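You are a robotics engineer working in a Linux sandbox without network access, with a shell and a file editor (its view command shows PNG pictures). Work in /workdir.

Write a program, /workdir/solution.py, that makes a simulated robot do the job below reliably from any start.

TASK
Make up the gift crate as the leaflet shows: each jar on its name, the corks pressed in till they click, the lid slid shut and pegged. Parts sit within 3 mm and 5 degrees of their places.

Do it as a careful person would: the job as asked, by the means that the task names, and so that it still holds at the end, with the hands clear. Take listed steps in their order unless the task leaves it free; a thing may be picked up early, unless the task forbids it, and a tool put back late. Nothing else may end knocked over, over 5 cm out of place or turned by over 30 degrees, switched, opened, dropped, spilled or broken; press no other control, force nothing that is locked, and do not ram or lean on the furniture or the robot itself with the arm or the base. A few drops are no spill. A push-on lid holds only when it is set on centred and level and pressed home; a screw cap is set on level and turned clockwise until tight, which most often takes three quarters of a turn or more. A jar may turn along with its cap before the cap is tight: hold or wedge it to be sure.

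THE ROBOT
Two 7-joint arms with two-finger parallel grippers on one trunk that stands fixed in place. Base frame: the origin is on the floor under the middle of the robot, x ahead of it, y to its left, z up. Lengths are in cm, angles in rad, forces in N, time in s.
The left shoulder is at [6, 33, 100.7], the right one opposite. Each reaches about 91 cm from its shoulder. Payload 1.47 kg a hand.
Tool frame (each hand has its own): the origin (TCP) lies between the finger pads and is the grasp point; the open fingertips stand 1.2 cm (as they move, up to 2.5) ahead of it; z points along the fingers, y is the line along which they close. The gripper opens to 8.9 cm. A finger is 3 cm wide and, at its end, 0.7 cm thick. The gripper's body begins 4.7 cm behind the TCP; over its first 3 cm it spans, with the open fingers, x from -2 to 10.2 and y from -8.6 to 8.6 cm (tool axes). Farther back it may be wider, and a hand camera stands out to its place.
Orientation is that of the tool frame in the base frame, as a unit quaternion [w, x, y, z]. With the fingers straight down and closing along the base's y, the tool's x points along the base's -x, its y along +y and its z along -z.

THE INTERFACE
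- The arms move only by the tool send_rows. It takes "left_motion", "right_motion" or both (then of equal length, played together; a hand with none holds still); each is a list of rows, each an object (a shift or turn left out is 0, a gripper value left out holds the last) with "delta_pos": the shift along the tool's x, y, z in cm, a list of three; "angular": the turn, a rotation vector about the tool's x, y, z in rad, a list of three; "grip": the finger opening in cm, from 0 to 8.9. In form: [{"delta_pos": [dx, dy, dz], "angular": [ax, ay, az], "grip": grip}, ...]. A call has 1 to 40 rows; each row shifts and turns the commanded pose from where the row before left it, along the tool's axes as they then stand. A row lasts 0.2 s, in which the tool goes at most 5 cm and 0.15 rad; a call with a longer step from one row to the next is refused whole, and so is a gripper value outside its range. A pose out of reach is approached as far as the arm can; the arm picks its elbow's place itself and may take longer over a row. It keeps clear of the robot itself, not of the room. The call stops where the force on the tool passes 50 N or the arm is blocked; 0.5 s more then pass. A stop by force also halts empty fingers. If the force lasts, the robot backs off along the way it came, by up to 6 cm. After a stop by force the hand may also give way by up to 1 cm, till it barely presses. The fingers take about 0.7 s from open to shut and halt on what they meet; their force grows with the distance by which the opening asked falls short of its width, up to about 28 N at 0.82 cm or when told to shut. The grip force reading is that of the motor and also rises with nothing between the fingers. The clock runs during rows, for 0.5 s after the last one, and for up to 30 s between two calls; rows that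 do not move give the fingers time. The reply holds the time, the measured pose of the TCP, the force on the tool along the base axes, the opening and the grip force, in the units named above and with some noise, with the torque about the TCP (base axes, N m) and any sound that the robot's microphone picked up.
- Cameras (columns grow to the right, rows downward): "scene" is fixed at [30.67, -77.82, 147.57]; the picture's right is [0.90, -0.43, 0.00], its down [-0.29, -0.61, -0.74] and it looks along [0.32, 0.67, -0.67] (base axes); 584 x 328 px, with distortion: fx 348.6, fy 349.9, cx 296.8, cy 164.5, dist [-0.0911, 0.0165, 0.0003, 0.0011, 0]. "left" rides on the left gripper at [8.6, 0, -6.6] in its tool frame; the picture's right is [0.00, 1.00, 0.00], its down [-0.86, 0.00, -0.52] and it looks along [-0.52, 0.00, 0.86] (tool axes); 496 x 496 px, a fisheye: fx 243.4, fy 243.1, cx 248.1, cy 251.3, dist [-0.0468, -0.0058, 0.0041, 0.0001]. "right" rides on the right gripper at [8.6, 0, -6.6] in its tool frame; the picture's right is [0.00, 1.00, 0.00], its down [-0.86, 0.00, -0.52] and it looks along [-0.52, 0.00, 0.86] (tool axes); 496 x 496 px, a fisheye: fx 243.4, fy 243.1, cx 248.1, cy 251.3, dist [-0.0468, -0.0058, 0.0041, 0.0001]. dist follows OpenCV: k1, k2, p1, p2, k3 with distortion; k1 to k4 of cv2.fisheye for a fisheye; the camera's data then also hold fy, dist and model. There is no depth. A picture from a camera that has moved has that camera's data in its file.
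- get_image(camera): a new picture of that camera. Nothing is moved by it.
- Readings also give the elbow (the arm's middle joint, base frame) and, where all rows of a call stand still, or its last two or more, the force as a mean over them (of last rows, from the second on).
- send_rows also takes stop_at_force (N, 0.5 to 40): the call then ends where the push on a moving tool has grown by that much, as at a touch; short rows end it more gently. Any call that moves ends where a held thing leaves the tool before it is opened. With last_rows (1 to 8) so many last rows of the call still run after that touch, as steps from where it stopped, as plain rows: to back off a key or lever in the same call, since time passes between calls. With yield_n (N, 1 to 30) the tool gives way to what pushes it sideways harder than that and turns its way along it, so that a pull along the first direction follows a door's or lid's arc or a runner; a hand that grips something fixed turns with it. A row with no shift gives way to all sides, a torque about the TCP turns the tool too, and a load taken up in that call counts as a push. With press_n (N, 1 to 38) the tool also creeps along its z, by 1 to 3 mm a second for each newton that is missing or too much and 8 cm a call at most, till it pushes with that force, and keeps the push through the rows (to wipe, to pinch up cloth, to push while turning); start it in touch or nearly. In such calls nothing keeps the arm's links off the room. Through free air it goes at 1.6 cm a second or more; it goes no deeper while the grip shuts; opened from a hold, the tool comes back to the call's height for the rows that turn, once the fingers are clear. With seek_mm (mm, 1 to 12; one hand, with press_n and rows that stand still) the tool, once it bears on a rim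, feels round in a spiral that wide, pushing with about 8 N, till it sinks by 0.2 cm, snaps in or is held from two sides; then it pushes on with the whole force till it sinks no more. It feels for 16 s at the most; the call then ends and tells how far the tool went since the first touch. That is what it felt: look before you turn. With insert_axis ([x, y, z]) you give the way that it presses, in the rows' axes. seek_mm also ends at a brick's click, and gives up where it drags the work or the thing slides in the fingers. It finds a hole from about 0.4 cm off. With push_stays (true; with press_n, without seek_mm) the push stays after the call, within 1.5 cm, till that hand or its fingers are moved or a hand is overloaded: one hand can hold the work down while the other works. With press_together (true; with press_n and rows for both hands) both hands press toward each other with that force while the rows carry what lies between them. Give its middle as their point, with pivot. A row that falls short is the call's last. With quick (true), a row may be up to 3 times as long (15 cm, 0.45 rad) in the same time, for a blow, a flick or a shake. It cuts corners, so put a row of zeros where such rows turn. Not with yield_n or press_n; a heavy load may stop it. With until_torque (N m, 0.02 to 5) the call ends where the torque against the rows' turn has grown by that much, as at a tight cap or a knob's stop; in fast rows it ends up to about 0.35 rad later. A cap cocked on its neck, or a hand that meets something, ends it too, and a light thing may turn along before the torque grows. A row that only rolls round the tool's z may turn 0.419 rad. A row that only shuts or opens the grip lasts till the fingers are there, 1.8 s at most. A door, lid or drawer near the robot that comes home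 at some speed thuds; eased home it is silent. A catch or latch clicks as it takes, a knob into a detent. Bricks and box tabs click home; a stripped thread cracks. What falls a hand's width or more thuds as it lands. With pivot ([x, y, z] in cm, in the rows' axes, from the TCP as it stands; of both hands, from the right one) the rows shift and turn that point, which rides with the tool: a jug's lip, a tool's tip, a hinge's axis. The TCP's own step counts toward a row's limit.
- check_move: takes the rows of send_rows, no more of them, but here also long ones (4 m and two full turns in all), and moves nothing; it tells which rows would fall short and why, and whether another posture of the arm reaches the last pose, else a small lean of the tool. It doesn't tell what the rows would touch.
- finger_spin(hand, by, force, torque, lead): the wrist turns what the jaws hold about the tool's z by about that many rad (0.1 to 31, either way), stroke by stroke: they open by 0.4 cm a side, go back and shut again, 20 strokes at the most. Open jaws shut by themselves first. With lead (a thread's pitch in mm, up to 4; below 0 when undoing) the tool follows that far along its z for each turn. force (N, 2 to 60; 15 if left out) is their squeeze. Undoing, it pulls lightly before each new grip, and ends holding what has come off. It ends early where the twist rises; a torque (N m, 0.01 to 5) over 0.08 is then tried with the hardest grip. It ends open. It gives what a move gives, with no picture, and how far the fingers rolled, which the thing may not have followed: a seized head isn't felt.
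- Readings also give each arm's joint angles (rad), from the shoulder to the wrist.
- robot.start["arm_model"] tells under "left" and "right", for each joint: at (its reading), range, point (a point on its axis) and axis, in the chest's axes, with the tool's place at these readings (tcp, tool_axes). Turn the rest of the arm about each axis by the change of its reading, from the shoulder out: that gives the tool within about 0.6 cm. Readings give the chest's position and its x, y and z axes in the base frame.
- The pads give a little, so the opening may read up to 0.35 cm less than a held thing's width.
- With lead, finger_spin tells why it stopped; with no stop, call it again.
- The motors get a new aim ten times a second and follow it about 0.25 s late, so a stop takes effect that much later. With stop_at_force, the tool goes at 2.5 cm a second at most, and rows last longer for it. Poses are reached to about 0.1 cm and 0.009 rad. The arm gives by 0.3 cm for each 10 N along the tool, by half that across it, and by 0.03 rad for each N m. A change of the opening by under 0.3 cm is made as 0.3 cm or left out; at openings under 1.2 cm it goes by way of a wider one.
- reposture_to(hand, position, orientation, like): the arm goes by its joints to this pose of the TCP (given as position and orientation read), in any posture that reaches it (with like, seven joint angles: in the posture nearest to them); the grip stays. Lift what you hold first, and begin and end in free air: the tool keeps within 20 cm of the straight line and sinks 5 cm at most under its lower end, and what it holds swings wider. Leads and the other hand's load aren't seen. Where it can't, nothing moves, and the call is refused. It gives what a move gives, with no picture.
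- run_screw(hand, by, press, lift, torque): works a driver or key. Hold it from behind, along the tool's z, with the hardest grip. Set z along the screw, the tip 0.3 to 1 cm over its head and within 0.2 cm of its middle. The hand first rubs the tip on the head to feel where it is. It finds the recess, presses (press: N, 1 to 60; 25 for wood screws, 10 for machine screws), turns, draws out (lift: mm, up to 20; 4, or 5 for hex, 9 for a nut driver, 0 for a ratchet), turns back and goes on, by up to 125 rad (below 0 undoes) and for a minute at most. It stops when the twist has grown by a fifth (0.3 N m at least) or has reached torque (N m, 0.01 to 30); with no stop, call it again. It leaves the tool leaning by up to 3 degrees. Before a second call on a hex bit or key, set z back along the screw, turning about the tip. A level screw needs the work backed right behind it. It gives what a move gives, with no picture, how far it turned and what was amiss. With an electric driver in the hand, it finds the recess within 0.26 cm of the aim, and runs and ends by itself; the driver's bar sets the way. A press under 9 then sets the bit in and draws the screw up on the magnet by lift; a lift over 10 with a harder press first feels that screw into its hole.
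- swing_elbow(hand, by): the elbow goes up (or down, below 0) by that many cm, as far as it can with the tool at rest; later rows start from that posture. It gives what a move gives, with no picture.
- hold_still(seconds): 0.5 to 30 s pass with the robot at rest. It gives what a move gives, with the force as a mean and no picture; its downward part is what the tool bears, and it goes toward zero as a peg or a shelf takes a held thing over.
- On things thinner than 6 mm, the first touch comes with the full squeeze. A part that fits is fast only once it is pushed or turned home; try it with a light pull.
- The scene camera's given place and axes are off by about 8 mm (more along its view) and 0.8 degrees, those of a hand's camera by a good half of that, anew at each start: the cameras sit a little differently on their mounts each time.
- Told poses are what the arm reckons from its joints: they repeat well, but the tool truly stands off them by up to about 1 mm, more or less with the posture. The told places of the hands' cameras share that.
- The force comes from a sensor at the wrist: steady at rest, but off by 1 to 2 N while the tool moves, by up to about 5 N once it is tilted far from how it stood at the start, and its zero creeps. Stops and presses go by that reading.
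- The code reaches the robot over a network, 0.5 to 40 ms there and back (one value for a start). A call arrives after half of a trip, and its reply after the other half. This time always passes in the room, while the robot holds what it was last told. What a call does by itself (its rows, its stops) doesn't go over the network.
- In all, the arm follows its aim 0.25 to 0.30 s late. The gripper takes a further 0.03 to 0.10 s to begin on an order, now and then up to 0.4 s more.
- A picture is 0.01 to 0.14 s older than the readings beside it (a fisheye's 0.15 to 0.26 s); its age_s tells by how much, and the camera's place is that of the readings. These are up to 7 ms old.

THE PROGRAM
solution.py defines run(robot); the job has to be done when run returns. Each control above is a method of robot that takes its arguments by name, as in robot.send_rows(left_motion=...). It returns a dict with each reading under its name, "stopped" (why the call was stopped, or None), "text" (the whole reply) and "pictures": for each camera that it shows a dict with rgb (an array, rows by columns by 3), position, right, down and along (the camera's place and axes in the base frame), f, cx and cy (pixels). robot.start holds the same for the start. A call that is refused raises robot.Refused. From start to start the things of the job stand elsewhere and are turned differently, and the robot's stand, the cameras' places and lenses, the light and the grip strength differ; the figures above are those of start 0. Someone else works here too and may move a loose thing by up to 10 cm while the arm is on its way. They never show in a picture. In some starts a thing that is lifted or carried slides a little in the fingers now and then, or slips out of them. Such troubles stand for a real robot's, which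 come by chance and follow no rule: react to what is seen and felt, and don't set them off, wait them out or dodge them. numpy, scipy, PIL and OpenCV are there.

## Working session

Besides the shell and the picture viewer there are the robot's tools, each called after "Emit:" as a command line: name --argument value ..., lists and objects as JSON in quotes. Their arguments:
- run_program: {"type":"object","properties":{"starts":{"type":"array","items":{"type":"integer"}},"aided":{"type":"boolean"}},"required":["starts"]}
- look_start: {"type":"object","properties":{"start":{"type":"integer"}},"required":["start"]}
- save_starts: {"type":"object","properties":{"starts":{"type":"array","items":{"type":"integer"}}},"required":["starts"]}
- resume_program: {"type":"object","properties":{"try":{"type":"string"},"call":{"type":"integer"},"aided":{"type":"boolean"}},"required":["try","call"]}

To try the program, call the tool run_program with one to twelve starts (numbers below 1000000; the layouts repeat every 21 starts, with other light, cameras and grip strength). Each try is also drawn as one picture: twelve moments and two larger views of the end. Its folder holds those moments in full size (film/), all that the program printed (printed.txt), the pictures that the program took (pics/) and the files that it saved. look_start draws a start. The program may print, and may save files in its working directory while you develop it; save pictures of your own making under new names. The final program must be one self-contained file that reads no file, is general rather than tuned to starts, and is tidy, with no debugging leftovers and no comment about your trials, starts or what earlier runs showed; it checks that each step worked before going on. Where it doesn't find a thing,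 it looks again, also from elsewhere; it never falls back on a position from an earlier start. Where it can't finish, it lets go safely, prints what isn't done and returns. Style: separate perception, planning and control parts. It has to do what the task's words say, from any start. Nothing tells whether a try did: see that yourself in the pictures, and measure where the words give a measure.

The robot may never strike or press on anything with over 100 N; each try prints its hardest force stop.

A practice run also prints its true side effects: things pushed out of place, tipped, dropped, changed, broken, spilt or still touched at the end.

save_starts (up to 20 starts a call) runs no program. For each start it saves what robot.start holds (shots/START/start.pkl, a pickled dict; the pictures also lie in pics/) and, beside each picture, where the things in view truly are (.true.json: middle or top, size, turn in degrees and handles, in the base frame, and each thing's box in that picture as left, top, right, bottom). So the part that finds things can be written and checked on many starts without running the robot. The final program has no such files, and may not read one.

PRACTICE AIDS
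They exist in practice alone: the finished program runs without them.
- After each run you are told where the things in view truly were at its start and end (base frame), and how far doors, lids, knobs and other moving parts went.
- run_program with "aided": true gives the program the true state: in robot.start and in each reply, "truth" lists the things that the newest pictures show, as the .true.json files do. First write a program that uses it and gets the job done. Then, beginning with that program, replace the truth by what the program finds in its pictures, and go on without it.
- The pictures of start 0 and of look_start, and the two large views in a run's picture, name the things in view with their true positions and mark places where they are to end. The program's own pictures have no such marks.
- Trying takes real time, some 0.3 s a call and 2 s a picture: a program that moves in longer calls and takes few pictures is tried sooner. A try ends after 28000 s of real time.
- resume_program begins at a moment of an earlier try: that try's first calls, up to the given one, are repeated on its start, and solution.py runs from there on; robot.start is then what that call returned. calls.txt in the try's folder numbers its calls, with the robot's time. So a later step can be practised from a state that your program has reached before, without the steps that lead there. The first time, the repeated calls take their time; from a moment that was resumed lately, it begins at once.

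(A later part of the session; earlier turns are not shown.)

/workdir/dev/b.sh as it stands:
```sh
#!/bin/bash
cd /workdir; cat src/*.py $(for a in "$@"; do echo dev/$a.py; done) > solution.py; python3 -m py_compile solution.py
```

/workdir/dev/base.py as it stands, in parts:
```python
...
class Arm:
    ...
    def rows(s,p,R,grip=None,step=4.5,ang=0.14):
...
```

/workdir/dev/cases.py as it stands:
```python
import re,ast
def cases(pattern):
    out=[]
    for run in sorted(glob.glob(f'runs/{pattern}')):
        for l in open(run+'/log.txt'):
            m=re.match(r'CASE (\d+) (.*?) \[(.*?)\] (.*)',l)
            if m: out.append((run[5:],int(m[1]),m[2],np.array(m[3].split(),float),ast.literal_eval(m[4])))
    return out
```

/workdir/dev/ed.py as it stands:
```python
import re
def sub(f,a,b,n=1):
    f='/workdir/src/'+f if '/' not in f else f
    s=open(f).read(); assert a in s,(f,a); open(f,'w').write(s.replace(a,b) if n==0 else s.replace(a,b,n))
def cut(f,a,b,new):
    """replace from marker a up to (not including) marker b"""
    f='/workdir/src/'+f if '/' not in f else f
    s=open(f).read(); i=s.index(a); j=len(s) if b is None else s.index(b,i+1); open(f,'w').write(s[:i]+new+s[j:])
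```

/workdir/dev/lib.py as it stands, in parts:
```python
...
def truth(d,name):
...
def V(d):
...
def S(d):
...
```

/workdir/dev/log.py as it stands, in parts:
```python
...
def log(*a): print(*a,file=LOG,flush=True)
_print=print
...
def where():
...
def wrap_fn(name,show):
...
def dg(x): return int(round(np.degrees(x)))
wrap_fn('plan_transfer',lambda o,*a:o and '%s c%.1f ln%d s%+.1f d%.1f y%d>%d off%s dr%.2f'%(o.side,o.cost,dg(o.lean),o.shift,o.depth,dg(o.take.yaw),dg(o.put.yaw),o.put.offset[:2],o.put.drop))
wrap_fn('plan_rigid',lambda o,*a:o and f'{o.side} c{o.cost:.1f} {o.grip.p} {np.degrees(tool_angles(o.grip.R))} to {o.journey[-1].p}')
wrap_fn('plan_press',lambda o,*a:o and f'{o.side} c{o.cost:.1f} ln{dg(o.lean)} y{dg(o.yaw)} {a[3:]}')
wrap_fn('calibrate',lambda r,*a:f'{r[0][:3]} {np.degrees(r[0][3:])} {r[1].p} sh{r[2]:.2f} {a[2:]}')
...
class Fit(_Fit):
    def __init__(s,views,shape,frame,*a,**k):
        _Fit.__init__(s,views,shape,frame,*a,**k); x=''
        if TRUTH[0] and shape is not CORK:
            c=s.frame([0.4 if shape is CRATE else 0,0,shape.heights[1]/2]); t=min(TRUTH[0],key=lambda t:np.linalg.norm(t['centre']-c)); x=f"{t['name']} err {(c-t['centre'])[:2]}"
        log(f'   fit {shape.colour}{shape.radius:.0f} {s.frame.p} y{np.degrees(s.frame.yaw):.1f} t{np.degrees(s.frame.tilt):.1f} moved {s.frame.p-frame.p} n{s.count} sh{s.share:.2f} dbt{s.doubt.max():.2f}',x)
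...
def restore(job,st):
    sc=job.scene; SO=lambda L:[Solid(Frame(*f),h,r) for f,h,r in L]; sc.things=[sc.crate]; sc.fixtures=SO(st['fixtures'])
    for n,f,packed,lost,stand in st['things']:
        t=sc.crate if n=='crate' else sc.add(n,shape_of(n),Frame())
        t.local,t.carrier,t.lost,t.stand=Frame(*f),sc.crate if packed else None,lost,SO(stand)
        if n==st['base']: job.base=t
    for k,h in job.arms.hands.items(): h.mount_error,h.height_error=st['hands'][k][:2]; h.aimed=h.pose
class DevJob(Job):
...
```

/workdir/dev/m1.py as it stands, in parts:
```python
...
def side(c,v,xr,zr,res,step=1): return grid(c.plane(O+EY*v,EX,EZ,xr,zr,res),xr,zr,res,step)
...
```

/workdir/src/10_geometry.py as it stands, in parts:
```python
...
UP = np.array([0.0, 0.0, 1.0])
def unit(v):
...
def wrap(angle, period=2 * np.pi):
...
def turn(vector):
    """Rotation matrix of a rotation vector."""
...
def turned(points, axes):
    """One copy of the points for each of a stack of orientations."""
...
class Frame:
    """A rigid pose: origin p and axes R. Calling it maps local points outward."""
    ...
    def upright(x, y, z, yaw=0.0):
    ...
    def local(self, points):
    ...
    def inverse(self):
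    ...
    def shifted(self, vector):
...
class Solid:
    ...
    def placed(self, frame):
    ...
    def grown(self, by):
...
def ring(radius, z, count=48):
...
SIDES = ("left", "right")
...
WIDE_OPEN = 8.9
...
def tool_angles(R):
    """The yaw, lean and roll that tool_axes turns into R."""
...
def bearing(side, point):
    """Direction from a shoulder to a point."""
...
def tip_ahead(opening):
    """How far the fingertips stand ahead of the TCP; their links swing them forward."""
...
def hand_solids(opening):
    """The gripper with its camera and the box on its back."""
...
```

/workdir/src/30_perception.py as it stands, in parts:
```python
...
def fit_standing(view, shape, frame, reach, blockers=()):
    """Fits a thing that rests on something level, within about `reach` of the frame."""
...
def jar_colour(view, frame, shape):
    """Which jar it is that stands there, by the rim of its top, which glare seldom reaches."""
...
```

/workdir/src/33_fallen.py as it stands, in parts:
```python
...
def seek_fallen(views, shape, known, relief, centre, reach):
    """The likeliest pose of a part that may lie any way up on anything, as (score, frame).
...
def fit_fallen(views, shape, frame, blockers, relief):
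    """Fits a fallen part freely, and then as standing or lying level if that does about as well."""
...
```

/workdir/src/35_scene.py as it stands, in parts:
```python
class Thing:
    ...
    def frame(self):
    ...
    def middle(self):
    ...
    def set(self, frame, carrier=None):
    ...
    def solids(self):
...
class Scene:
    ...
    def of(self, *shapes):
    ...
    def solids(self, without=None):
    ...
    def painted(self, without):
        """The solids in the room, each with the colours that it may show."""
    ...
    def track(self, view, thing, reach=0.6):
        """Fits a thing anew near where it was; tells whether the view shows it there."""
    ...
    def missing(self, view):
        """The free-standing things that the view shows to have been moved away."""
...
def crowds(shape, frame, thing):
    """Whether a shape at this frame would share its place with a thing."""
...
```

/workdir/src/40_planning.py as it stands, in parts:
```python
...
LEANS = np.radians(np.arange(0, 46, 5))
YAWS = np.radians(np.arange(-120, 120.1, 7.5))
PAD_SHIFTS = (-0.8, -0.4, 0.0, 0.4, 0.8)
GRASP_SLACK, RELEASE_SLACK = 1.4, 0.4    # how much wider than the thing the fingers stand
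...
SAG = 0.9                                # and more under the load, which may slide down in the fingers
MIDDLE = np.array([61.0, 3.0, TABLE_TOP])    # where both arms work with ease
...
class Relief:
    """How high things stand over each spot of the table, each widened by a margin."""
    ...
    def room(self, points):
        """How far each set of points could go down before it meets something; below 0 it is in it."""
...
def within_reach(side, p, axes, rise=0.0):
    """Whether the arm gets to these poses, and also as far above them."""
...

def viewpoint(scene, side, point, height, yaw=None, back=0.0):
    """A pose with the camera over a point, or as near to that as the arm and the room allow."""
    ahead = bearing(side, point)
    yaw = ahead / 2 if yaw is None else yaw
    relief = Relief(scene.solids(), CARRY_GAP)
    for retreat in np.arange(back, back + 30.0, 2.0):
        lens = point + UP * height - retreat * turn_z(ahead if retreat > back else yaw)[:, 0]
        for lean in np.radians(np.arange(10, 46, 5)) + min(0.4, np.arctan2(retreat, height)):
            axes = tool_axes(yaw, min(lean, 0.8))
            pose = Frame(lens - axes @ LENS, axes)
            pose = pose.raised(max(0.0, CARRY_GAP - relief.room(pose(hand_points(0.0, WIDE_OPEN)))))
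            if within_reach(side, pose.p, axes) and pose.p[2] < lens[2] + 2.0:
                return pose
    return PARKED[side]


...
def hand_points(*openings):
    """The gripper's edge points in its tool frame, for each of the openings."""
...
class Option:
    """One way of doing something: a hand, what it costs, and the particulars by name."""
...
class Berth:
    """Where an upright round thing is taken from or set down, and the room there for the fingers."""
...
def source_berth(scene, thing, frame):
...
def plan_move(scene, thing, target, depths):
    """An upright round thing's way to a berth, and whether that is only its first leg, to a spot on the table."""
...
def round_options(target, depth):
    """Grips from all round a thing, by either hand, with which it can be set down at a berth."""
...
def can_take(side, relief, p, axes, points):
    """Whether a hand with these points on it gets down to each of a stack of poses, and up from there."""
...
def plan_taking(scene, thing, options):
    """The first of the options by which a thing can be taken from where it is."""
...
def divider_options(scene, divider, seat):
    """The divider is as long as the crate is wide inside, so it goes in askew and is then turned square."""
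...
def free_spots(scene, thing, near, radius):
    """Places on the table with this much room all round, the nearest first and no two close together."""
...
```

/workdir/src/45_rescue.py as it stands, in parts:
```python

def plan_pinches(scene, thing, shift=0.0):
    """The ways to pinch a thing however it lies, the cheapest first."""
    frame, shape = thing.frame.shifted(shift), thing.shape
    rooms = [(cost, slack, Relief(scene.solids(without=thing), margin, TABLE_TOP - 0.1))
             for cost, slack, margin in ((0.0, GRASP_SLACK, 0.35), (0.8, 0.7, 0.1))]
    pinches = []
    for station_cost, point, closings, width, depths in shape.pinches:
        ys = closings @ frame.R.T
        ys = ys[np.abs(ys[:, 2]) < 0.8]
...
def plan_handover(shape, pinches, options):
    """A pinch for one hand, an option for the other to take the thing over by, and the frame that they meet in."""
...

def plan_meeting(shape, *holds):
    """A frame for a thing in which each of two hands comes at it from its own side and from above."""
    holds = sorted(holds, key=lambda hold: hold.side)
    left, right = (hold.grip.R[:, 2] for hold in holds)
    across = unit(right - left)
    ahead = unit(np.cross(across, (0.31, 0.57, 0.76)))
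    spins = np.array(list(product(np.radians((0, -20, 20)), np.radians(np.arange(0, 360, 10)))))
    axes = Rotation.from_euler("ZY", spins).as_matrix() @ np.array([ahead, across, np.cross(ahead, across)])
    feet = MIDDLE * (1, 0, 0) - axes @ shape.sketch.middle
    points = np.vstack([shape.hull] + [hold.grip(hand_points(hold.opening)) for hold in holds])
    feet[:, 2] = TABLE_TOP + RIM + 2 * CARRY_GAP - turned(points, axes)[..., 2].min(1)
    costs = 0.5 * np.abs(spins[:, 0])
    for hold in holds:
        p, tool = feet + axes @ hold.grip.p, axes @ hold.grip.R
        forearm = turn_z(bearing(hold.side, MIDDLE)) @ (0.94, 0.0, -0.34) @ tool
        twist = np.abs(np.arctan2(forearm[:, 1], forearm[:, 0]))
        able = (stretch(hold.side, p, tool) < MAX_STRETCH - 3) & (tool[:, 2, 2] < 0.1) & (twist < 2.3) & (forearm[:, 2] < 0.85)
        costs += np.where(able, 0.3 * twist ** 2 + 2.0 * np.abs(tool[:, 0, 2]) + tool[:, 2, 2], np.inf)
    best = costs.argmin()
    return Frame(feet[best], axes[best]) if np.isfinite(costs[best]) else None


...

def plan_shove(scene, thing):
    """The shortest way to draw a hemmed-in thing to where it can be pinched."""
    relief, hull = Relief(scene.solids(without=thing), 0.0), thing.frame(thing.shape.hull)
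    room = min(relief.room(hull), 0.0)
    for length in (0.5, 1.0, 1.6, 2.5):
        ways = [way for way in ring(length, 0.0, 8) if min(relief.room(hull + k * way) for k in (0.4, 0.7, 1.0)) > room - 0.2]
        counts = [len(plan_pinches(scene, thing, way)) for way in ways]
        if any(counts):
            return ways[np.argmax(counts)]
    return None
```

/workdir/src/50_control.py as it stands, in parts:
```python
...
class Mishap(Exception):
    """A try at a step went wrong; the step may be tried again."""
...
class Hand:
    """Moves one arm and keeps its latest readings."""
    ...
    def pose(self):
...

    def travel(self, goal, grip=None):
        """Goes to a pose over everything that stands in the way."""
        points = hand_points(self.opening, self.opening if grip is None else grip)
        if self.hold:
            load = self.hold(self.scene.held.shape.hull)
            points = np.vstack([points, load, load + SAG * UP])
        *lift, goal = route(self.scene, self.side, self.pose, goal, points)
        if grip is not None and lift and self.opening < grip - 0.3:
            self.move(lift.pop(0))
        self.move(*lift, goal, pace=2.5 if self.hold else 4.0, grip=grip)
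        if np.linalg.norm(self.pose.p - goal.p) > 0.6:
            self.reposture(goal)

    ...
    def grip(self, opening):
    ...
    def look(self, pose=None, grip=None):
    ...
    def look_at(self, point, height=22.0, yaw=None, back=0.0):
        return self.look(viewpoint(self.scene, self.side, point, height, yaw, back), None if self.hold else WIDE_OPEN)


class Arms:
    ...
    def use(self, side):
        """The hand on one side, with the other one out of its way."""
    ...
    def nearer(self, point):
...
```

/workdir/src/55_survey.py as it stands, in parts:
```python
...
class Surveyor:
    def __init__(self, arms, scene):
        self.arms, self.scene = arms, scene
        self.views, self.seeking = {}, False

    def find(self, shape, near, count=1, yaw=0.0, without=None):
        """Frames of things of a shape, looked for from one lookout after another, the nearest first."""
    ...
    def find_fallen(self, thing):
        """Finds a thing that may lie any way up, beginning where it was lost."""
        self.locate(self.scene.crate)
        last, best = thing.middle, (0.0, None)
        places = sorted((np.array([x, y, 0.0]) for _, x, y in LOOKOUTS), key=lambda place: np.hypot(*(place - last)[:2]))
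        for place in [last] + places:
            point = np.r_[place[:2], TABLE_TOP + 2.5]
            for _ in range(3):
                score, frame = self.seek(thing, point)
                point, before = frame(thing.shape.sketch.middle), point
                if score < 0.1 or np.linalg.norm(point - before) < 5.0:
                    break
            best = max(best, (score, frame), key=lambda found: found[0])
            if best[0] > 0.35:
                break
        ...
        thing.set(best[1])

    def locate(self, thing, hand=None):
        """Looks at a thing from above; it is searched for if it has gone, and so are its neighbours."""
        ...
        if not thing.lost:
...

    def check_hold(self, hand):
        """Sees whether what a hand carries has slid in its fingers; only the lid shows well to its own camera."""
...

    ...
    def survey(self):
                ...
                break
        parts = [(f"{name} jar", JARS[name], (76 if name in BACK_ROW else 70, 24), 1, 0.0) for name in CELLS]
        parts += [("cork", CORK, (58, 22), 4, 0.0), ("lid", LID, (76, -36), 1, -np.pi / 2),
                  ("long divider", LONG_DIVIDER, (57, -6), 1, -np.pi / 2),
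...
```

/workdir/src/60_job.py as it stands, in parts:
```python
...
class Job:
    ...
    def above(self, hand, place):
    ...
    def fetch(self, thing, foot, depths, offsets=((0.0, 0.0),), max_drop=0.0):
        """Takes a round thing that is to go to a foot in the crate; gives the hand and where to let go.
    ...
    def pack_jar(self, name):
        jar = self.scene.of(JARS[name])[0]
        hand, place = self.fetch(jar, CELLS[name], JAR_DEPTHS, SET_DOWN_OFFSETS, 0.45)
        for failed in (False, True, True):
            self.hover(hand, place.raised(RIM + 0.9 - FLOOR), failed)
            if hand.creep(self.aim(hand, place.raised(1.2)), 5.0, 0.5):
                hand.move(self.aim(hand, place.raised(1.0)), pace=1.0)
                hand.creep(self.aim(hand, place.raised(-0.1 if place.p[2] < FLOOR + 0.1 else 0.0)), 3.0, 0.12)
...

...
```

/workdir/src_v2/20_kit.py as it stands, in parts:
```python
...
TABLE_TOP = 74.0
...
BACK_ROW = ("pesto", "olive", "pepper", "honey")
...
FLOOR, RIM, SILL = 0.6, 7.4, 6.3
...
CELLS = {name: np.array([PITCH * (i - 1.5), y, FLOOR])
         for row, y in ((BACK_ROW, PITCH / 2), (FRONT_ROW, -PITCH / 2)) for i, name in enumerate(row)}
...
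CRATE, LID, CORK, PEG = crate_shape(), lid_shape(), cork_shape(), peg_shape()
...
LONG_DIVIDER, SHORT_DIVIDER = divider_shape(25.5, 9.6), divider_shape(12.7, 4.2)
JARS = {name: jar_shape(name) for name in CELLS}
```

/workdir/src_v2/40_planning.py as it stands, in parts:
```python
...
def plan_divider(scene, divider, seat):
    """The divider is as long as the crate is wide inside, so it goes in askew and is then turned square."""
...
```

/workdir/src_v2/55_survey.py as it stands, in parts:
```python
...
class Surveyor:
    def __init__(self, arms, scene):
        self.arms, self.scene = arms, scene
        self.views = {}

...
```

```bash
cd /workdir; cat > /tmp/e.py <<'E'
exec(open('dev/ed.py').read())
g,k,p,f,s,pl,c,sv,j=('src/'+n+'.py' for n in '10_geometry 20_kit 30_perception 33_fallen 35_scene 40_planning 50_control 55_survey 60_job'.split())
cut(sv,'    def locate(self, thing, hand=None):','    def check_hold','''    def glance(self, thing, hand=None):
        """Looks at a thing from above, and notes whether it or a neighbour has gone."""
        hand = self.arms.use(hand.side) if hand else self.arms.nearer(thing.frame.p)
        view = hand.look_at(thing.frame.p, 22.0)
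        found = self.scene.track(view, thing)
        for other in self.scene.missing(view):
            other.lost = True
        thing.lost = not found

    def locate(self, thing, hand=None):
        """Makes sure where a thing is, and finds again whatever has gone from its place."""
        scene, crate = self.scene, self.scene.crate
        if not thing.lost:
            self.glance(thing, hand)
        lost = [other for other in scene.things if other.lost and other is not crate and not scene.held]
        if lost and not crate.lost:
            self.glance(crate)
        if crate.lost:
            self.views = {}
            crate.set(next(self.find(CRATE, crate.frame.p, 1, crate.frame.yaw, crate)))
        for other in lost:
            self.find_fallen(other)

''')
sub(sv,'self.views, self.seeking = {}, False','self.views = {}')
sub(sv,'        self.locate(self.scene.crate)\n        last,','        last,')
sub(pl,'def viewpoint(scene, side, point, height, yaw=None, back=0.0):','def viewpoint(scene, side, points, point, height, yaw=None, back=0.0):')
sub(pl,'"""A pose with the camera over a point, or','"""A pose of a hand, with these points on it, that has the camera over a point, or')
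sub(pl,'relief.room(pose(hand_points(0.0, WIDE_OPEN)))))','relief.room(pose(points))))')
sub(pl,'''as near to that as the arm and the room allow."""''','''as near as can be."""''')
cut(c,'    def travel(self, goal','        *lift, goal','''    def points(self, *openings):
        """The edges of the gripper and of its load, in the tool frame."""
        points = hand_points(self.opening, *openings)
        if self.hold:
            load = self.hold(self.scene.held.shape.hull)
            points = np.vstack([points, load, load + SAG * UP])
        return points

    def travel(self, goal, grip=None):
        """Goes to a pose over everything that stands in the way."""
        points = self.points() if grip is None else self.points(grip)
''')
sub(c,'''        return self.look(viewpoint(self.scene, self.side, point, height, yaw, back), None if self.hold else WIDE_OPEN)''','''        pose = viewpoint(self.scene, self.side, self.points(0.0, WIDE_OPEN), point, height, yaw, back)
        return self.look(pose, None if self.hold else WIDE_OPEN)''')
sub(j,'''        jar = self.scene.of(JARS[name])[0]
        hand, place = self.fetch(''','''        jar = self.scene.of(JARS[name])[0]
        if jar.lost:
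            self.eyes.locate(jar)
        if jar.upright and np.linalg.norm(jar.frame.p - self.crate.frame(CELLS[name])) < 1.6:
            return jar.set(jar.frame, self.crate)
        hand, place = self.fetch(''')
L='dev/log.py'
cut(L,"wrap_fn('plan_transfer'","wrap_fn('plan_press'","""def opt(o): return o and f'{o.side} c{o.cost:.1f} w{o.width:.1f}/{o.opening:.1f} {o.grip.p} z{o.grip.R[:,2]} y{o.grip.R[:,1]}'
wrap_fn('plan_move',lambda r,*a:f'{opt(r[0])} to {r[0] and r[0].journey[-1].p} halfway {r[1]}')
wrap_fn('plan_taking',lambda o,*a:f'{opt(o)} of {len(a[2])}')
wrap_fn('plan_pinches',lambda r,*a:f'{len(r)} {opt(r[0]) if r else ""}')
wrap_fn('plan_handover',lambda r,*a:r and f'{opt(r[0])} -> {opt(r[1])} at {r[2].p}')
wrap_fn('plan_layout',lambda r,*a:r and r.p)
wrap_fn('plan_shove',lambda r,*a:r)
wrap_fn('seek_fallen',lambda r,*a:f'score {r[0]:.2f} {r[1](a[1].sketch.middle)} tilt {dg(r[1].tilt)}')
_find=Surveyor.find_fallen
def find_fallen(s,t):
    _find(s,t); T=[u for u in TRUTH[0] or [] if t.name in u['name']]; u=T and min(T,key=lambda u:np.linalg.norm(u['centre']-t.middle))
    log('FOUND',t.name,'pic',NP[0]-4,t.middle,'crate',s.scene.crate.frame.local(t.middle),'tilt',dg(t.frame.tilt),u and f"true {u.get('tilt')} err {t.middle-u['centre']}")
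Surveyor.find_fallen=find_fallen
""")
sub(L,"        if n==st['base']: job.base=t","        t.home=t.frame\n        if n==st['base']: job.base=t")
sub(L,"if TRUTH[0] and shape is not CORK:","if TRUTH[0] and shape is not CORK and s.frame.tilt<0.01:")
E
python3 /tmp/e.py
cat > dev/force.py <<'E'
# practice: lets things fall 0.5-6 s after they are lifted; a part that can't be recovered is skipped
import os
RNG=np.random.default_rng(int(os.getcwd().split('start')[-1])+1000*int(os.path.basename(os.getcwd())[:3]))
ODDS={'fit_divider':0.5,'pack_jar':0.5,'set_cork':0.4,'start_lid':0.5,'set_peg':0.6}
ARMED=[False]; DUE=[None]; SPAN=[0.5,6.0]
_close=Hand.close_on
def close_on(h,plan):
    r=_close(h,plan)
    if r and ARMED[0]: ARMED[0]=False; DUE[0]=LAST[0]['time_s']+RNG.uniform(*SPAN)
    return r
Hand.close_on=close_on
_send=Hand.send
def send(h,rows,goal=None,**o):
    if not h.hold and not h.scene.held and not ARMED[0] and 'close_on' not in where(): DUE[0]=None
    if h.hold and DUE[0] is not None and not o:
        k=max(0,int((DUE[0]-LAST[0]['time_s'])/0.2)-1)
        if k<len(rows):
            DUE[0]=None; rows=[dict(r) for r in rows[:k+3]]; rows[k]['grip']=h.opening+0.7; name=h.scene.held.name
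            try: _send(h,rows+[{}],None); _send(h,[{'grip':0.0},{},{},{}],None)
            finally: log('DROP',name,'call',NCALL[0],h.pose.p)
            raise Mishap('the forced drop left it in the fingers')
    return _send(h,rows,goal,**o)
Hand.send=send
_attempt=DevJob.attempt
def attempt(s,what,step,*a):
    if step==s.let_go: return _attempt(s,what,step,*a)
    ARMED[0]=RNG.random()<ODDS.get(step.__name__,0); DUE[0]=None
    try: ok=_attempt(s,what,step,*a)
    except (IndexError,ValueError) as e:
        log('ERROR',traceback.format_exc()); ok=False
    if not ok:
        log('GAVEUP',what,step.__name__); _print('gave up',what)
        if step.__name__ not in ('pack_jar','centre_jar','set_cork','press_cork','set_peg'): return False
        s.scene.things=[t for t in s.scene.things if not t.lost]
    return True
DevJob.attempt=attempt
def print(*a,**k):
    if 'file' in k: return _print(*a,**k)
    log('PRINT',*a)
    if 'Trouble' not in str(a[0]): _print(*a)
E
sed -i 's/^def print(\*a,\*\*k):\n    if .file. in k//' dev/force.py; dev/b.sh log force; cat dev/t_plan.py | head -40
```

```text
exec(open('/workdir/dev/lib.py').read())
rng=np.random.default_rng(int(sys.argv[1]))
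def overlaps(sc,t,fr,m=0.5):
    if fr(t.shape.underside)[:,0].min()<50.5: return True
    return Relief(sc.solids(t),m).room(fr.raised(0.1)(np.vstack([t.shape.underside*k for k in (1,.8,.6,.4,.2)])))<0
def shove(sc,t):
    for _ in range(30):
        a=rng.uniform(0,6.28); fr=Frame(t.frame.p+rng.uniform(5,10)*turn_z(a)[:,0],turn_z(t.frame.yaw+rng.uniform(-.2,.2)))
        if not overlaps(sc,t,fr): t.stand_at(fr); return
for run in sorted(glob.glob('runs/017*'))[int(sys.argv[1])%2::2]:
    L=[s for s in states(run[5:]) if s['step']==4]
    if not L: continue
    sc=S(L[0]); out=[]; t0=time.time()
    if rng.random()<0.7: shove(sc,sc.crate)
    def drag():
        p=plan_drag(sc)
        if p: sc.crate.set(p.journey[-1]); out.append('drag')
    drag()
    for shape,seat in [(LONG_DIVIDER,Frame((0,0,FLOOR)))]+[(SHORT_DIVIDER,Frame.upright(k*PITCH,0,FLOOR,np.pi/2)) for k in (-1,0,1)]:
        d=sc.loose(shape)[0]; p=plan_divider(sc,d,seat); out.append('d%.1f'%p.cost if p else 'D-FAIL'); d.set(sc.crate.frame@seat,sc.crate)
    drag()
    def move(t,foot,*a):
        for _ in range(3):
            p,spot=plan_move(sc,t,sc.crate.frame@Frame(foot),*a)
            if not p: out.append(t.name+'-FAIL'+str(t.frame.p[:2].round())); break
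            if spot is None: out.append('%s%.1f'%(p.side[0],p.cost)); break
            out.append('>'); t.set(Frame(spot))
        t.set(sc.crate.frame@Frame(foot),sc.crate)
    for n in CELLS:
        j=sc.of(JARS[n])[0]
        if rng.random()<0.3: shove(sc,j)
        move(j,CELLS[n],JAR_DEPTHS,SET_DOWN_OFFSETS,0.45)
        if not all(plan_press(sc,j,2.4,np.array(w)) for w in ((.5,0,0),(-.5,0,0),(0,.5,0),(0,-.5,0))): out.append('P-FAIL')
    for n in FRONT_ROW:
        c=sc.loose(CORK)[0]
        if rng.random()<0.3: shove(sc,c)
        move(c,CELLS[n]+UP*3.6,CORK_DEPTHS,CORK_OFFSETS,0.0)
    lid=sc.of(LID)[0]
    if rng.random()<0.3: shove(sc,lid)
    p=plan_lid(sc,lid); out.append('lid%s%.1f'%(p.side[0],p.cost) if p else 'LID-FAIL'); lid.set(sc.crate.frame@LID_SHUT,sc.crate)
```

```bash
cd /workdir; cat > /tmp/e.py <<'E'
exec(open('dev/ed.py').read())
t='dev/t_plan.py'
sub(t,'p=plan_divider(sc,d,seat)','p=plan_taking(sc,d,divider_options(sc,d,seat))')
sub(t,'''p,spot=plan_move(sc,t,sc.crate.frame@Frame(foot),*a)''','''p,half=plan_move(sc,t,Berth(sc,t,sc.crate.frame@Frame(foot),t.shape.width+RELEASE_SLACK,(0.25,0.12),*a[1:]),a[0]); spot=p.journey[-1].p if half else None''')
E
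python3 /tmp/e.py; export OMP_NUM_THREADS=1; (timeout 500 python3 dev/t_plan.py 1 2>&1 | tail -7 | cut -c1-200) & 
cat > dev/t.py <<'E'
exec(open('/workdir/dev/lib.py').read()); exec(open('dev/cases.py').read())
D=load('020_start37')
for n in (15,16):
    v=V(D[n]); sc=S(D[n+3]); T=truth(D[n],'saffron jar')[0]; fr=Frame.upright(*T['centre'][:2],TABLE_TOP); sh=JARS['saffron']
    fit=fit_standing(v,sh,fr,0.6,sc.solids()); print(n,fit.share,fit.count,fit.doubt,fit.frame.p-fr.p,[o.name for o in sc.things if crowds(sh,fr,o)],jar_colour(v,fr,sh))
print([(t.name,t.frame.p[:2]) for t in sc.things],T['centre'])
C=cases('020_*')
def opt(o): return o and f'{o.side[0]} c{o.cost:.1f} w{o.width:.1f}/{o.opening:.1f} {o.grip.p.round(1)} z{o.grip.R[:,2].round(1)}'
for k in (0,17,29,31,46,2,4,6,70,32,37,62,67):
    run,n,name,p,T=C[k]; D=load(run); views=[V(D[n+j]) for j in range(1,5)]; sc=S(D[n]); t=[t for t in sc.things if t.lost][-1]
    first=S(D[min(22,n-1)])
    for u in sc.things: u.stand=[]
    sc.crate.stand=[s.placed(u.frame) for u in first.things if u.stand for s in u.shape.stand]
    c=np.array(T['centre']) if T else p
    score,f=seek_fallen(views,t.shape,sc.painted(t),Relief([s.grown(-0.1) for s in sc.solids(t)],0),c,10)
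    fit=fit_fallen(views,t.shape,f,sc.solids(t),Relief(sc.solids(t),-0.1)); t.set(fit.frame); t0=time.time()
    if t.shape.round: options=round_options(source_berth(sc,t,Frame(free_spots(sc,t,MIDDLE+(3,8,0),3.6)[0])),1.4 if t.shape is not CORK else 1.0)
    else: options=divider_options(sc,t,Frame((0,0,FLOOR)) if t.shape is LONG_DIVIDER else Frame.upright(0,0,FLOOR,np.pi/2))
    P=plan_pinches(sc,t); t1=time.time(); H=plan_handover(t.shape,P,options)
    print(k,name[:6],f'{np.degrees(t.frame.tilt):.0f} z{t.middle[2]:.2f} direct',bool(plan_taking(sc,t,options)),len(options),len(P),H and (opt(H[0]),opt(H[1]),[np.degrees(tool_angles((H[2]@h.grip).R)).round() for h in H[:2]]),'%.1f %.1f'%(t1-t0,time.time()-t1))
E
python3 dev/t.py 2>&1 | sed 's/array//g' | cut -c1-420; wait
```

```text
15 0.8 8 [0.052 0.128] [ 0.036 -0.059  0.   ] ['salt jar'] saffron
16 0.0 0 [2. 2.] [ 0.1  -0.11  0.  ] ['salt jar'] saffron
[('crate', ([75.638, -6.141])), ('pesto jar', ([85.253, 37.538])), ('olive jar', ([82.89 , 22.859])), ('pepper jar', ([74.959, 25.732])), ('honey jar', ([74.213, 17.35 ])), ('salt jar', ([65.657, 17.938])), ('chilli jar', ([67.97 , 32.522])), ('juniper jar', ([68.798, 24.183]))] [65.5, 18.0, 76.1]
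0 long d 90 z81.55 direct False 128 1551 ('r c0.5 w3.6/5.0 [ 4.2 -1.6  1.8] z[-0.  1.  0.]', 'l c0.5 w0.3/2.0 [-0.8  0.   4.6] z[ 0.3  0.  -0.9]', [([139.,  18., -41.]), ([-19.,  -3., -45.])]) 0.6 0.0
17 long d 101 z74.50 direct False 98 0 None 0.5 0.0
29 short  116 z74.60 direct False 72 0 None 0.2 0.0
31 short  100 z74.14 direct False 72 0 None 0.2 0.0
46 short  90 z75.75 direct False 78 867 ('r c0.1 w3.6/5.0 [-1.   1.6  1.8] z[-0. -1. -0.]', 'l c0.5 w0.3/2.0 [ 3.6 -0.   4.6] z[-0.3  0.  -1. ]', [([-13.,  -7.,  45.]), ([ -2.,   4., -45.])]) 0.2 0.0
2 pesto  90 z75.97 direct False 240 3 ('l c3.1 w5.3/6.7 [ 3.4 -0.3  2.6] z[-0.9  0.3 -0. ]', 'r c0.3 w4.2/5.6 [-0.6  0.   6.2] z[ 0.3  0.  -0.9]', [([110., -92., -25.]), ([174., -46., -84.])]) 0.3 0.1
4 pepper 90 z76.10 direct False 240 50 None 0.2 0.4
6 salt j 180 z76.10 direct False 240 886 ('l c0.2 w4.1/5.5 [ 0.   0.  -0.4] z[-0. -0.  1.]', 'r c0.0 w4.0/5.4 [0.  0.  5.2] z[ 0.  0. -1.]', [([ -9.,  13., -89.]), ([-51., -70.,  56.])]) 0.5 0.0
70 olive  90 z76.10 direct False 216 710 ('l c0.5 w4.1/5.5 [1.2 0.  1. ] z[-1.   0.  -0.2]', 'r c0.1 w4.2/5.6 [-0.3  0.   6.3] z[ 0.2  0.  -1. ]', [([ 88., -45.,  -5.]), ([92., 45., -5.])]) 0.3 0.0
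32 pesto  90 z76.09 direct False 240 331 ('l c0.9 w4.1/5.5 [ 0.  -1.   1.4] z[ 0.   0.9 -0.5]', 'r c0.2 w4.2/5.6 [0.  0.3 6.3] z[-0.  -0.2 -1. ]', [([ 91., -35.,   5.]), ([89., 35.,  5.])]) 0.3 0.0
37 saffro 90 z76.28 direct False 216 0 None 0.3 0.0
62 salt j 90 z76.10 direct False 240 63 ('l c2.7 w4.1/5.5 [ 2.1 -2.1  0.8] z[-0.7  0.7 -0. ]', 'r c0.2 w4.0/5.4 [0.3 0.1 5.2] z[-0.2 -0.1 -1. ]', [([-82.,  44.,  -4.]), ([-13.,  -8.,  43.])]) 0.3 0.4
67 cork 172 z75.79 direct False 216 5 ('r c1.7 w3.5/4.2 [ 0.8  0.5 -0.7] z[-0. -0.  1.]', 'l c0.0 w3.5/4.9 [0.  0.  3.3] z[ 0.  0. -1.]', [([-69., -83.,  32.]), ([-21.,  32., -83.])]) 0.2 0.2
start13 [70. -6.] -94 d0.1 d0.3 d0.3 d0.3 l1.9 l0.7 l0.8 l2.6 l3.6 l2.5 l2.9 > r3.7 l0.9 r0.0 l0.2 l2.3 lidr0.2 r0.5 r0.5 22s
start15 [72. -7.] -77 drag d0.2 d0.2 d0.2 d0.2 l2.3 l0.8 l1.1 l2.5 l3.8 l2.9 > r2.0 r4.8 l0.9 l0.2 r0.5 > r1.0 lidr0.3 r0.6 r0.5 20s
start23 [73. -3.] -87 drag d0.4 d0.5 d0.4 d0.3 l2.3 l0.7 l1.0 l2.7 l3.6 l2.6 > r2.0 > r3.6 l0.9 l0.1 r0.1 l2.2 lidr0.1 r0.6 r0.5 22s
start6 [71.  1.] -89 drag d0.4 d0.5 d0.4 d0.3 l2.6 l0.3 l0.9 l2.9 l3.6 l2.0 l2.5 > r3.6 l0.9 l0.0 l0.1 l2.2 lidr0.0 r0.6 r0.5 20s
start8 [72. -2.] -86 drag d0.5 d0.5 d0.3 d0.3 drag l2.5 l0.7 l0.8 l2.7 l3.6 l2.5 l2.9 > r3.6 l0.9 l0.1 l0.2 l2.6 lidr0.0 r0.6 r0.5 21s
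```

```bash
cd /workdir; cat > /tmp/e.py <<'E'
exec(open('dev/ed.py').read())
sv='src/55_survey.py'; r='src/45_rescue.py'
sub(sv,'''        parts = [(f"{name} jar", JARS[name], (76 if name in BACK_ROW else 70, 24), 1, 0.0) for name in CELLS]
''','''        names = sorted(CELLS, key=lambda name: name == "salt")    # glare can make any jar look white
        parts = [(f"{name} jar", JARS[name], (76 if name in BACK_ROW else 70, 24), 1, 0.0) for name in names]
''')
cut(r,'def plan_pinches','def plan_meeting','''def pinch_poses(frame, point, closings, width, depths):
    """Tool poses that have a point of a thing between the pads, as stacks of places, axes and costs.

    Flat sides that lie a little askew may also be met with level fingers.
    """
    ways = closings @ frame.R.T
    lines = [(y, y) for y in ways if abs(y[2]) < 0.8]
    if closings is not ACROSS:
        lines += [(y, unit(y * (1, 1, share))) for y in ways if 0.03 < abs(y[2]) < 0.5 for share in (0.5, 0.0)]
    if not lines:
        return None
    k, lean, depth, aside = np.array(list(product(range(len(lines)), PINCH_LEANS, depths, (0, -0.9, 0.9)))).T
    true, ys = np.moveaxis(np.array(lines)[k.astype(int)], 1, 0)
    zs = unit(ys * ys[:, 2:] - UP)
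    axes = np.stack([np.cross(ys, zs), ys, zs], -1) @ turn(lean[:, None] * (0, 1, 0))
    askew = np.abs((true * zs).sum(1))
    ahead = depth + askew * width / 2 - tip_ahead(width)
    costs = 0.8 * np.abs(lean) + 1.5 * np.abs(ys[:, 2]) + 5.0 * askew + 0.3 * np.abs(aside) + 0.8 * (depths[0] - depth)
    return frame(point) + axes[..., 2] * ahead[:, None] + axes[..., 0] * aside[:, None], axes, costs


def plan_pinches(scene, thing, shift=0.0):
    """The ways to pinch a thing however it lies, the cheapest first."""
    frame, shape, pinches = thing.frame.shifted(shift), thing.shape, []
    rooms = [(cost, slack, Relief(scene.solids(without=thing), margin, TABLE_TOP - 0.12))
             for cost, slack, margin in ((0.0, GRASP_SLACK, 0.35), (0.8, 0.7, 0.1))]
    for base, point, closings, width, depths in shape.pinches:
        poses = pinch_poses(frame, point, closings, width, depths)
        if not poses:
            continue
        p, axes, costs = poses
        hull = (frame(shape.hull) - p[:, None]) @ axes
        fits = np.min([solid.gap(hull).min(1) for solid in hand_solids(width + 0.4)], 0) > 0
        for side in SIDES:
            twist = np.abs(wrap(np.arctan2(axes[:, 1, 0], axes[:, 0, 0]) - bearing(side, frame.p) / 2))
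            untried = fits.copy()
            for cost, slack, relief in rooms:
                able = untried & can_take(side, relief, p, axes, hand_points(width, width + slack))
                untried &= ~able
                pinches += [Option(base + cost + costs[k] + 0.25 * twist[k], side, width=width, opening=width + slack,
                                   grip=frame.inverse() @ Frame(p[k], axes[k])) for k in np.flatnonzero(able)]
    return sorted(pinches, key=lambda pinch: pinch.cost)


def plan_handover(shape, pinches, options):
    """A pinch for one hand, an option for the other to take the thing over by, and the frame that they meet in."""
    plans = []
    for pinch, option in product(pinches[:300], options):
        taker = pinch.grip.inverse() @ option.grip
        if option.side == pinch.side or taker.R[2, 2] > 0.5:
            continue
        points = taker(np.vstack([hand_points(option.width, option.opening) - back * UP for back in (0.0, 1.5, 4.0)]))
        gap = np.inf
        for solid in hand_solids(pinch.width) + hand_solids(pinch.opening):
            gap = min(gap, solid.gap(points).min()) if gap > 0.15 else gap
        if gap > 0.15:
            cost, meeting = plan_meeting(shape, pinch, option)
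            if meeting:
                plans.append((cost + pinch.cost + option.cost + 2.0 * max(0.0, 0.7 - gap), pinch, option, meeting))
        if len(plans) == 400:
            break
    return min(plans, key=lambda plan: plan[0])[1:] if plans else None


''')
sub(r,'''from its own side and from above."""''','''from its own side and from above, and its cost."""''')
sub(r,'return Frame(feet[best], axes[best]) if np.isfinite(costs[best]) else None','return costs[best], Frame(feet[best], axes[best]) if np.isfinite(costs[best]) else None')
cut(r,'def plan_shove',None,'') if 0 else None
s=open(r).read(); s=s[:s.index('def plan_shove')]+'''def plan_shove(scene, thing):
    """The shortest way to draw a hemmed-in thing to where it can be pinched, or else the way to the most room."""
    solids, hull = scene.solids(without=thing), thing.frame(thing.shape.hull)
    tight, wide = Relief(solids, 0.0), Relief(solids, 1.2)
    room, free = min(tight.room(hull), 0.0), []
    for length in (0.5, 1.0, 1.6, 2.5):
        ways = [way for way in ring(length, 0.0, 8) if min(tight.room(hull + k * way) for k in (0.4, 0.7, 1.0)) > room - 0.2]
        counts = [len(plan_pinches(scene, thing, way)) for way in ways]
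        if any(counts):
            return 1.3 * ways[np.argmax(counts)]
        free += ways
    return max(free, key=lambda way: np.minimum(wide.room((hull + way)[:, None]), 0.0).sum(), default=None)
'''
open(r,'w').write(s)
sub('src/40_planning.py','YAWS = np','PINCH_LEANS = np.radians(np.arange(-30, 61, 10))\nYAWS = np')
sub('dev/t.py',"for k in (0,17,29,31,46,2,4,6,70,32,37,62,67):","for k in (0,17,29,31,2,4,6,37,67):")
sub('dev/t.py',"for n in (15,16):","for n in ():")
sub('dev/t.py',"print([(t.name","#print([(t.name")
sub('dev/t.py',"'%.1f %.1f'%(t1-t0","P or plan_shove(sc,t) if not P else '','%.1f %.1f'%(t1-t0")
E
python3 /tmp/e.py; export OMP_NUM_THREADS=1; python3 dev/t.py 2>&1 | sed 's/array//g' | cut -c1-420; dev/b.sh log force
```

```text
0 long d 90 z81.55 direct False 128 1551 ('r c0.7 w3.6/5.0 [ 4.2 -1.6  1.8] z[-0.  1.  0.]', 'l c0.5 w0.3/2.0 [-3.6  0.   4.5] z[ 0.2  0.  -1. ]', [([-11.,  -9.,  44.]), ([  1.,  -2., -45.])])  0.6 1.6
17 long d 101 z74.50 direct False 98 0 None [-0.   -3.25  0.  ] 1.4 13.7
29 short  116 z74.60 direct False 72 0 None [0.5 0.  0. ] 0.4 10.2
31 short  100 z74.14 direct False 72 0 None [0.5 0.  0. ] 0.4 10.5
2 pesto  90 z75.97 direct False 240 3 ('l c1.8 w5.3/6.7 [1.8 0.3 2.6] z[-0.9  0.3 -0. ]', 'r c0.6 w4.2/5.6 [-1.1 -0.3  6. ] z[ 0.6  0.2 -0.8]', [([ 90., -80., -45.]), ([-163.,  -66.,  -64.])])  0.3 0.2
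4 pepper 90 z76.10 direct False 240 50 None  0.2 0.3
6 salt j 180 z76.10 direct False 240 886 ('l c0.2 w4.1/5.5 [ 0.   0.  -0.4] z[-0. -0.  1.]', 'r c0.0 w4.0/5.4 [0.  0.  5.2] z[ 0.  0. -1.]', [([ 21., -33., -84.]), ([-21., -33.,  84.])])  0.6 0.9
37 saffro 90 z76.28 direct False 216 0 None [-0.  -1.3  0. ] 0.4 3.7
67 cork 172 z75.79 direct False 216 5 ('r c1.7 w3.5/4.2 [ 0.8  0.5 -0.7] z[-0. -0.  1.]', 'l c0.0 w3.5/4.9 [0.  0.  3.3] z[ 0.  0. -1.]', [([-69., -83.,  32.]), ([-21.,  32., -83.])])  0.2 0.3
```

```bash
cd /workdir; cat > dev/t.py <<'E'
exec(open('/workdir/dev/lib.py').read()); exec(open('dev/cases.py').read())
C=cases('020_*')
for k in (17,29,31):
    run,n,name,p,T=C[k]; D=load(run); views=[V(D[n+j]) for j in range(1,5)]; sc=S(D[n]); t=[t for t in sc.things if t.lost][-1]
    first=S(D[min(22,n-1)])
    for u in sc.things: u.stand=[]
    sc.crate.stand=[s.placed(u.frame) for u in first.things if u.stand for s in u.shape.stand]
    score,f=seek_fallen(views,t.shape,sc.painted(t),Relief([s.grown(-0.1) for s in sc.solids(t)],0),np.array(T['centre']),10)
    fit=fit_fallen(views,t.shape,f,sc.solids(t),Relief(sc.solids(t),-0.1)); t.set(fit.frame); h=t.shape.plan[:,0].max()
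    print(k,T,t.frame([(x,0,z) for x in (-h,h) for z in (0,3.6)])[:,2],fit.doubt)
    base,point,cl,w,dep=t.shape.pinches[3*(len(t.shape.pinches)//6)]; p,ax,c=pinch_poses(t.frame,point,cl,w,dep)
    pts=turned(hand_points(w,w+.7),ax)+p[:,None]; hull=(t.frame(t.shape.hull)-p[:,None])@ax
    fits=np.min([solid.gap(hull).min(1) for solid in hand_solids(w+0.4)],0)
    i=np.argsort(-pts[...,2].min(1))[:4]; print(pts[...,2].min(1)[i],fits[i],Relief(sc.solids(t),.1,73.88).room(pts)[i],within_reach('right',p,ax,8.4)[i])
E
python3 dev/t.py
```

```text
17 {'name': 'long divider', 'centre': [60.5, -6.9, 74.4], 'size': [25.5, 0.3, 3.6], 'yaw': -96.0, 'tilt': 99, 'foot_top_z': [74.0, 74.9]} [74.853 74.163 74.837 74.147] [0.008 0.033 0.028 0.004 0.014 0.001]
[73.955 73.955 73.955 73.955] [0.204 0.204 0.204 0.204] [-2.552 -2.843 -2.843 -2.843] [ True  True  True  True]
29 {'name': 'short divider', 'centre': [58.0, -36.2, 74.9], 'size': [12.7, 0.3, 3.6], 'yaw': 1.0, 'tilt': 117, 'foot_top_z': [74.0, 75.9]} [75.359 73.781 75.418 73.84 ] [0.022 0.01  0.024 0.01  0.006 0.003]
[73.611 73.611 73.611 73.611] [0.313 0.311 0.311 0.313] [-0.269 -0.269 -0.269 -0.269] [False False False  True]
31 {'name': 'short divider', 'centre': [60.5, -21.4, 74.4], 'size': [12.7, 0.3, 3.6], 'yaw': -6.0, 'tilt': 98, 'foot_top_z': [74.0, 74.8]} [74.494 73.846 74.437 73.789] [0.029 0.009 0.029 0.018 0.008 0.002]
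[73.617 73.617 73.617 73.617] [0.2   0.201 0.2   0.2  ] [-7.033 -1.157 -1.157 -7.033] [ True  True  True False]
```

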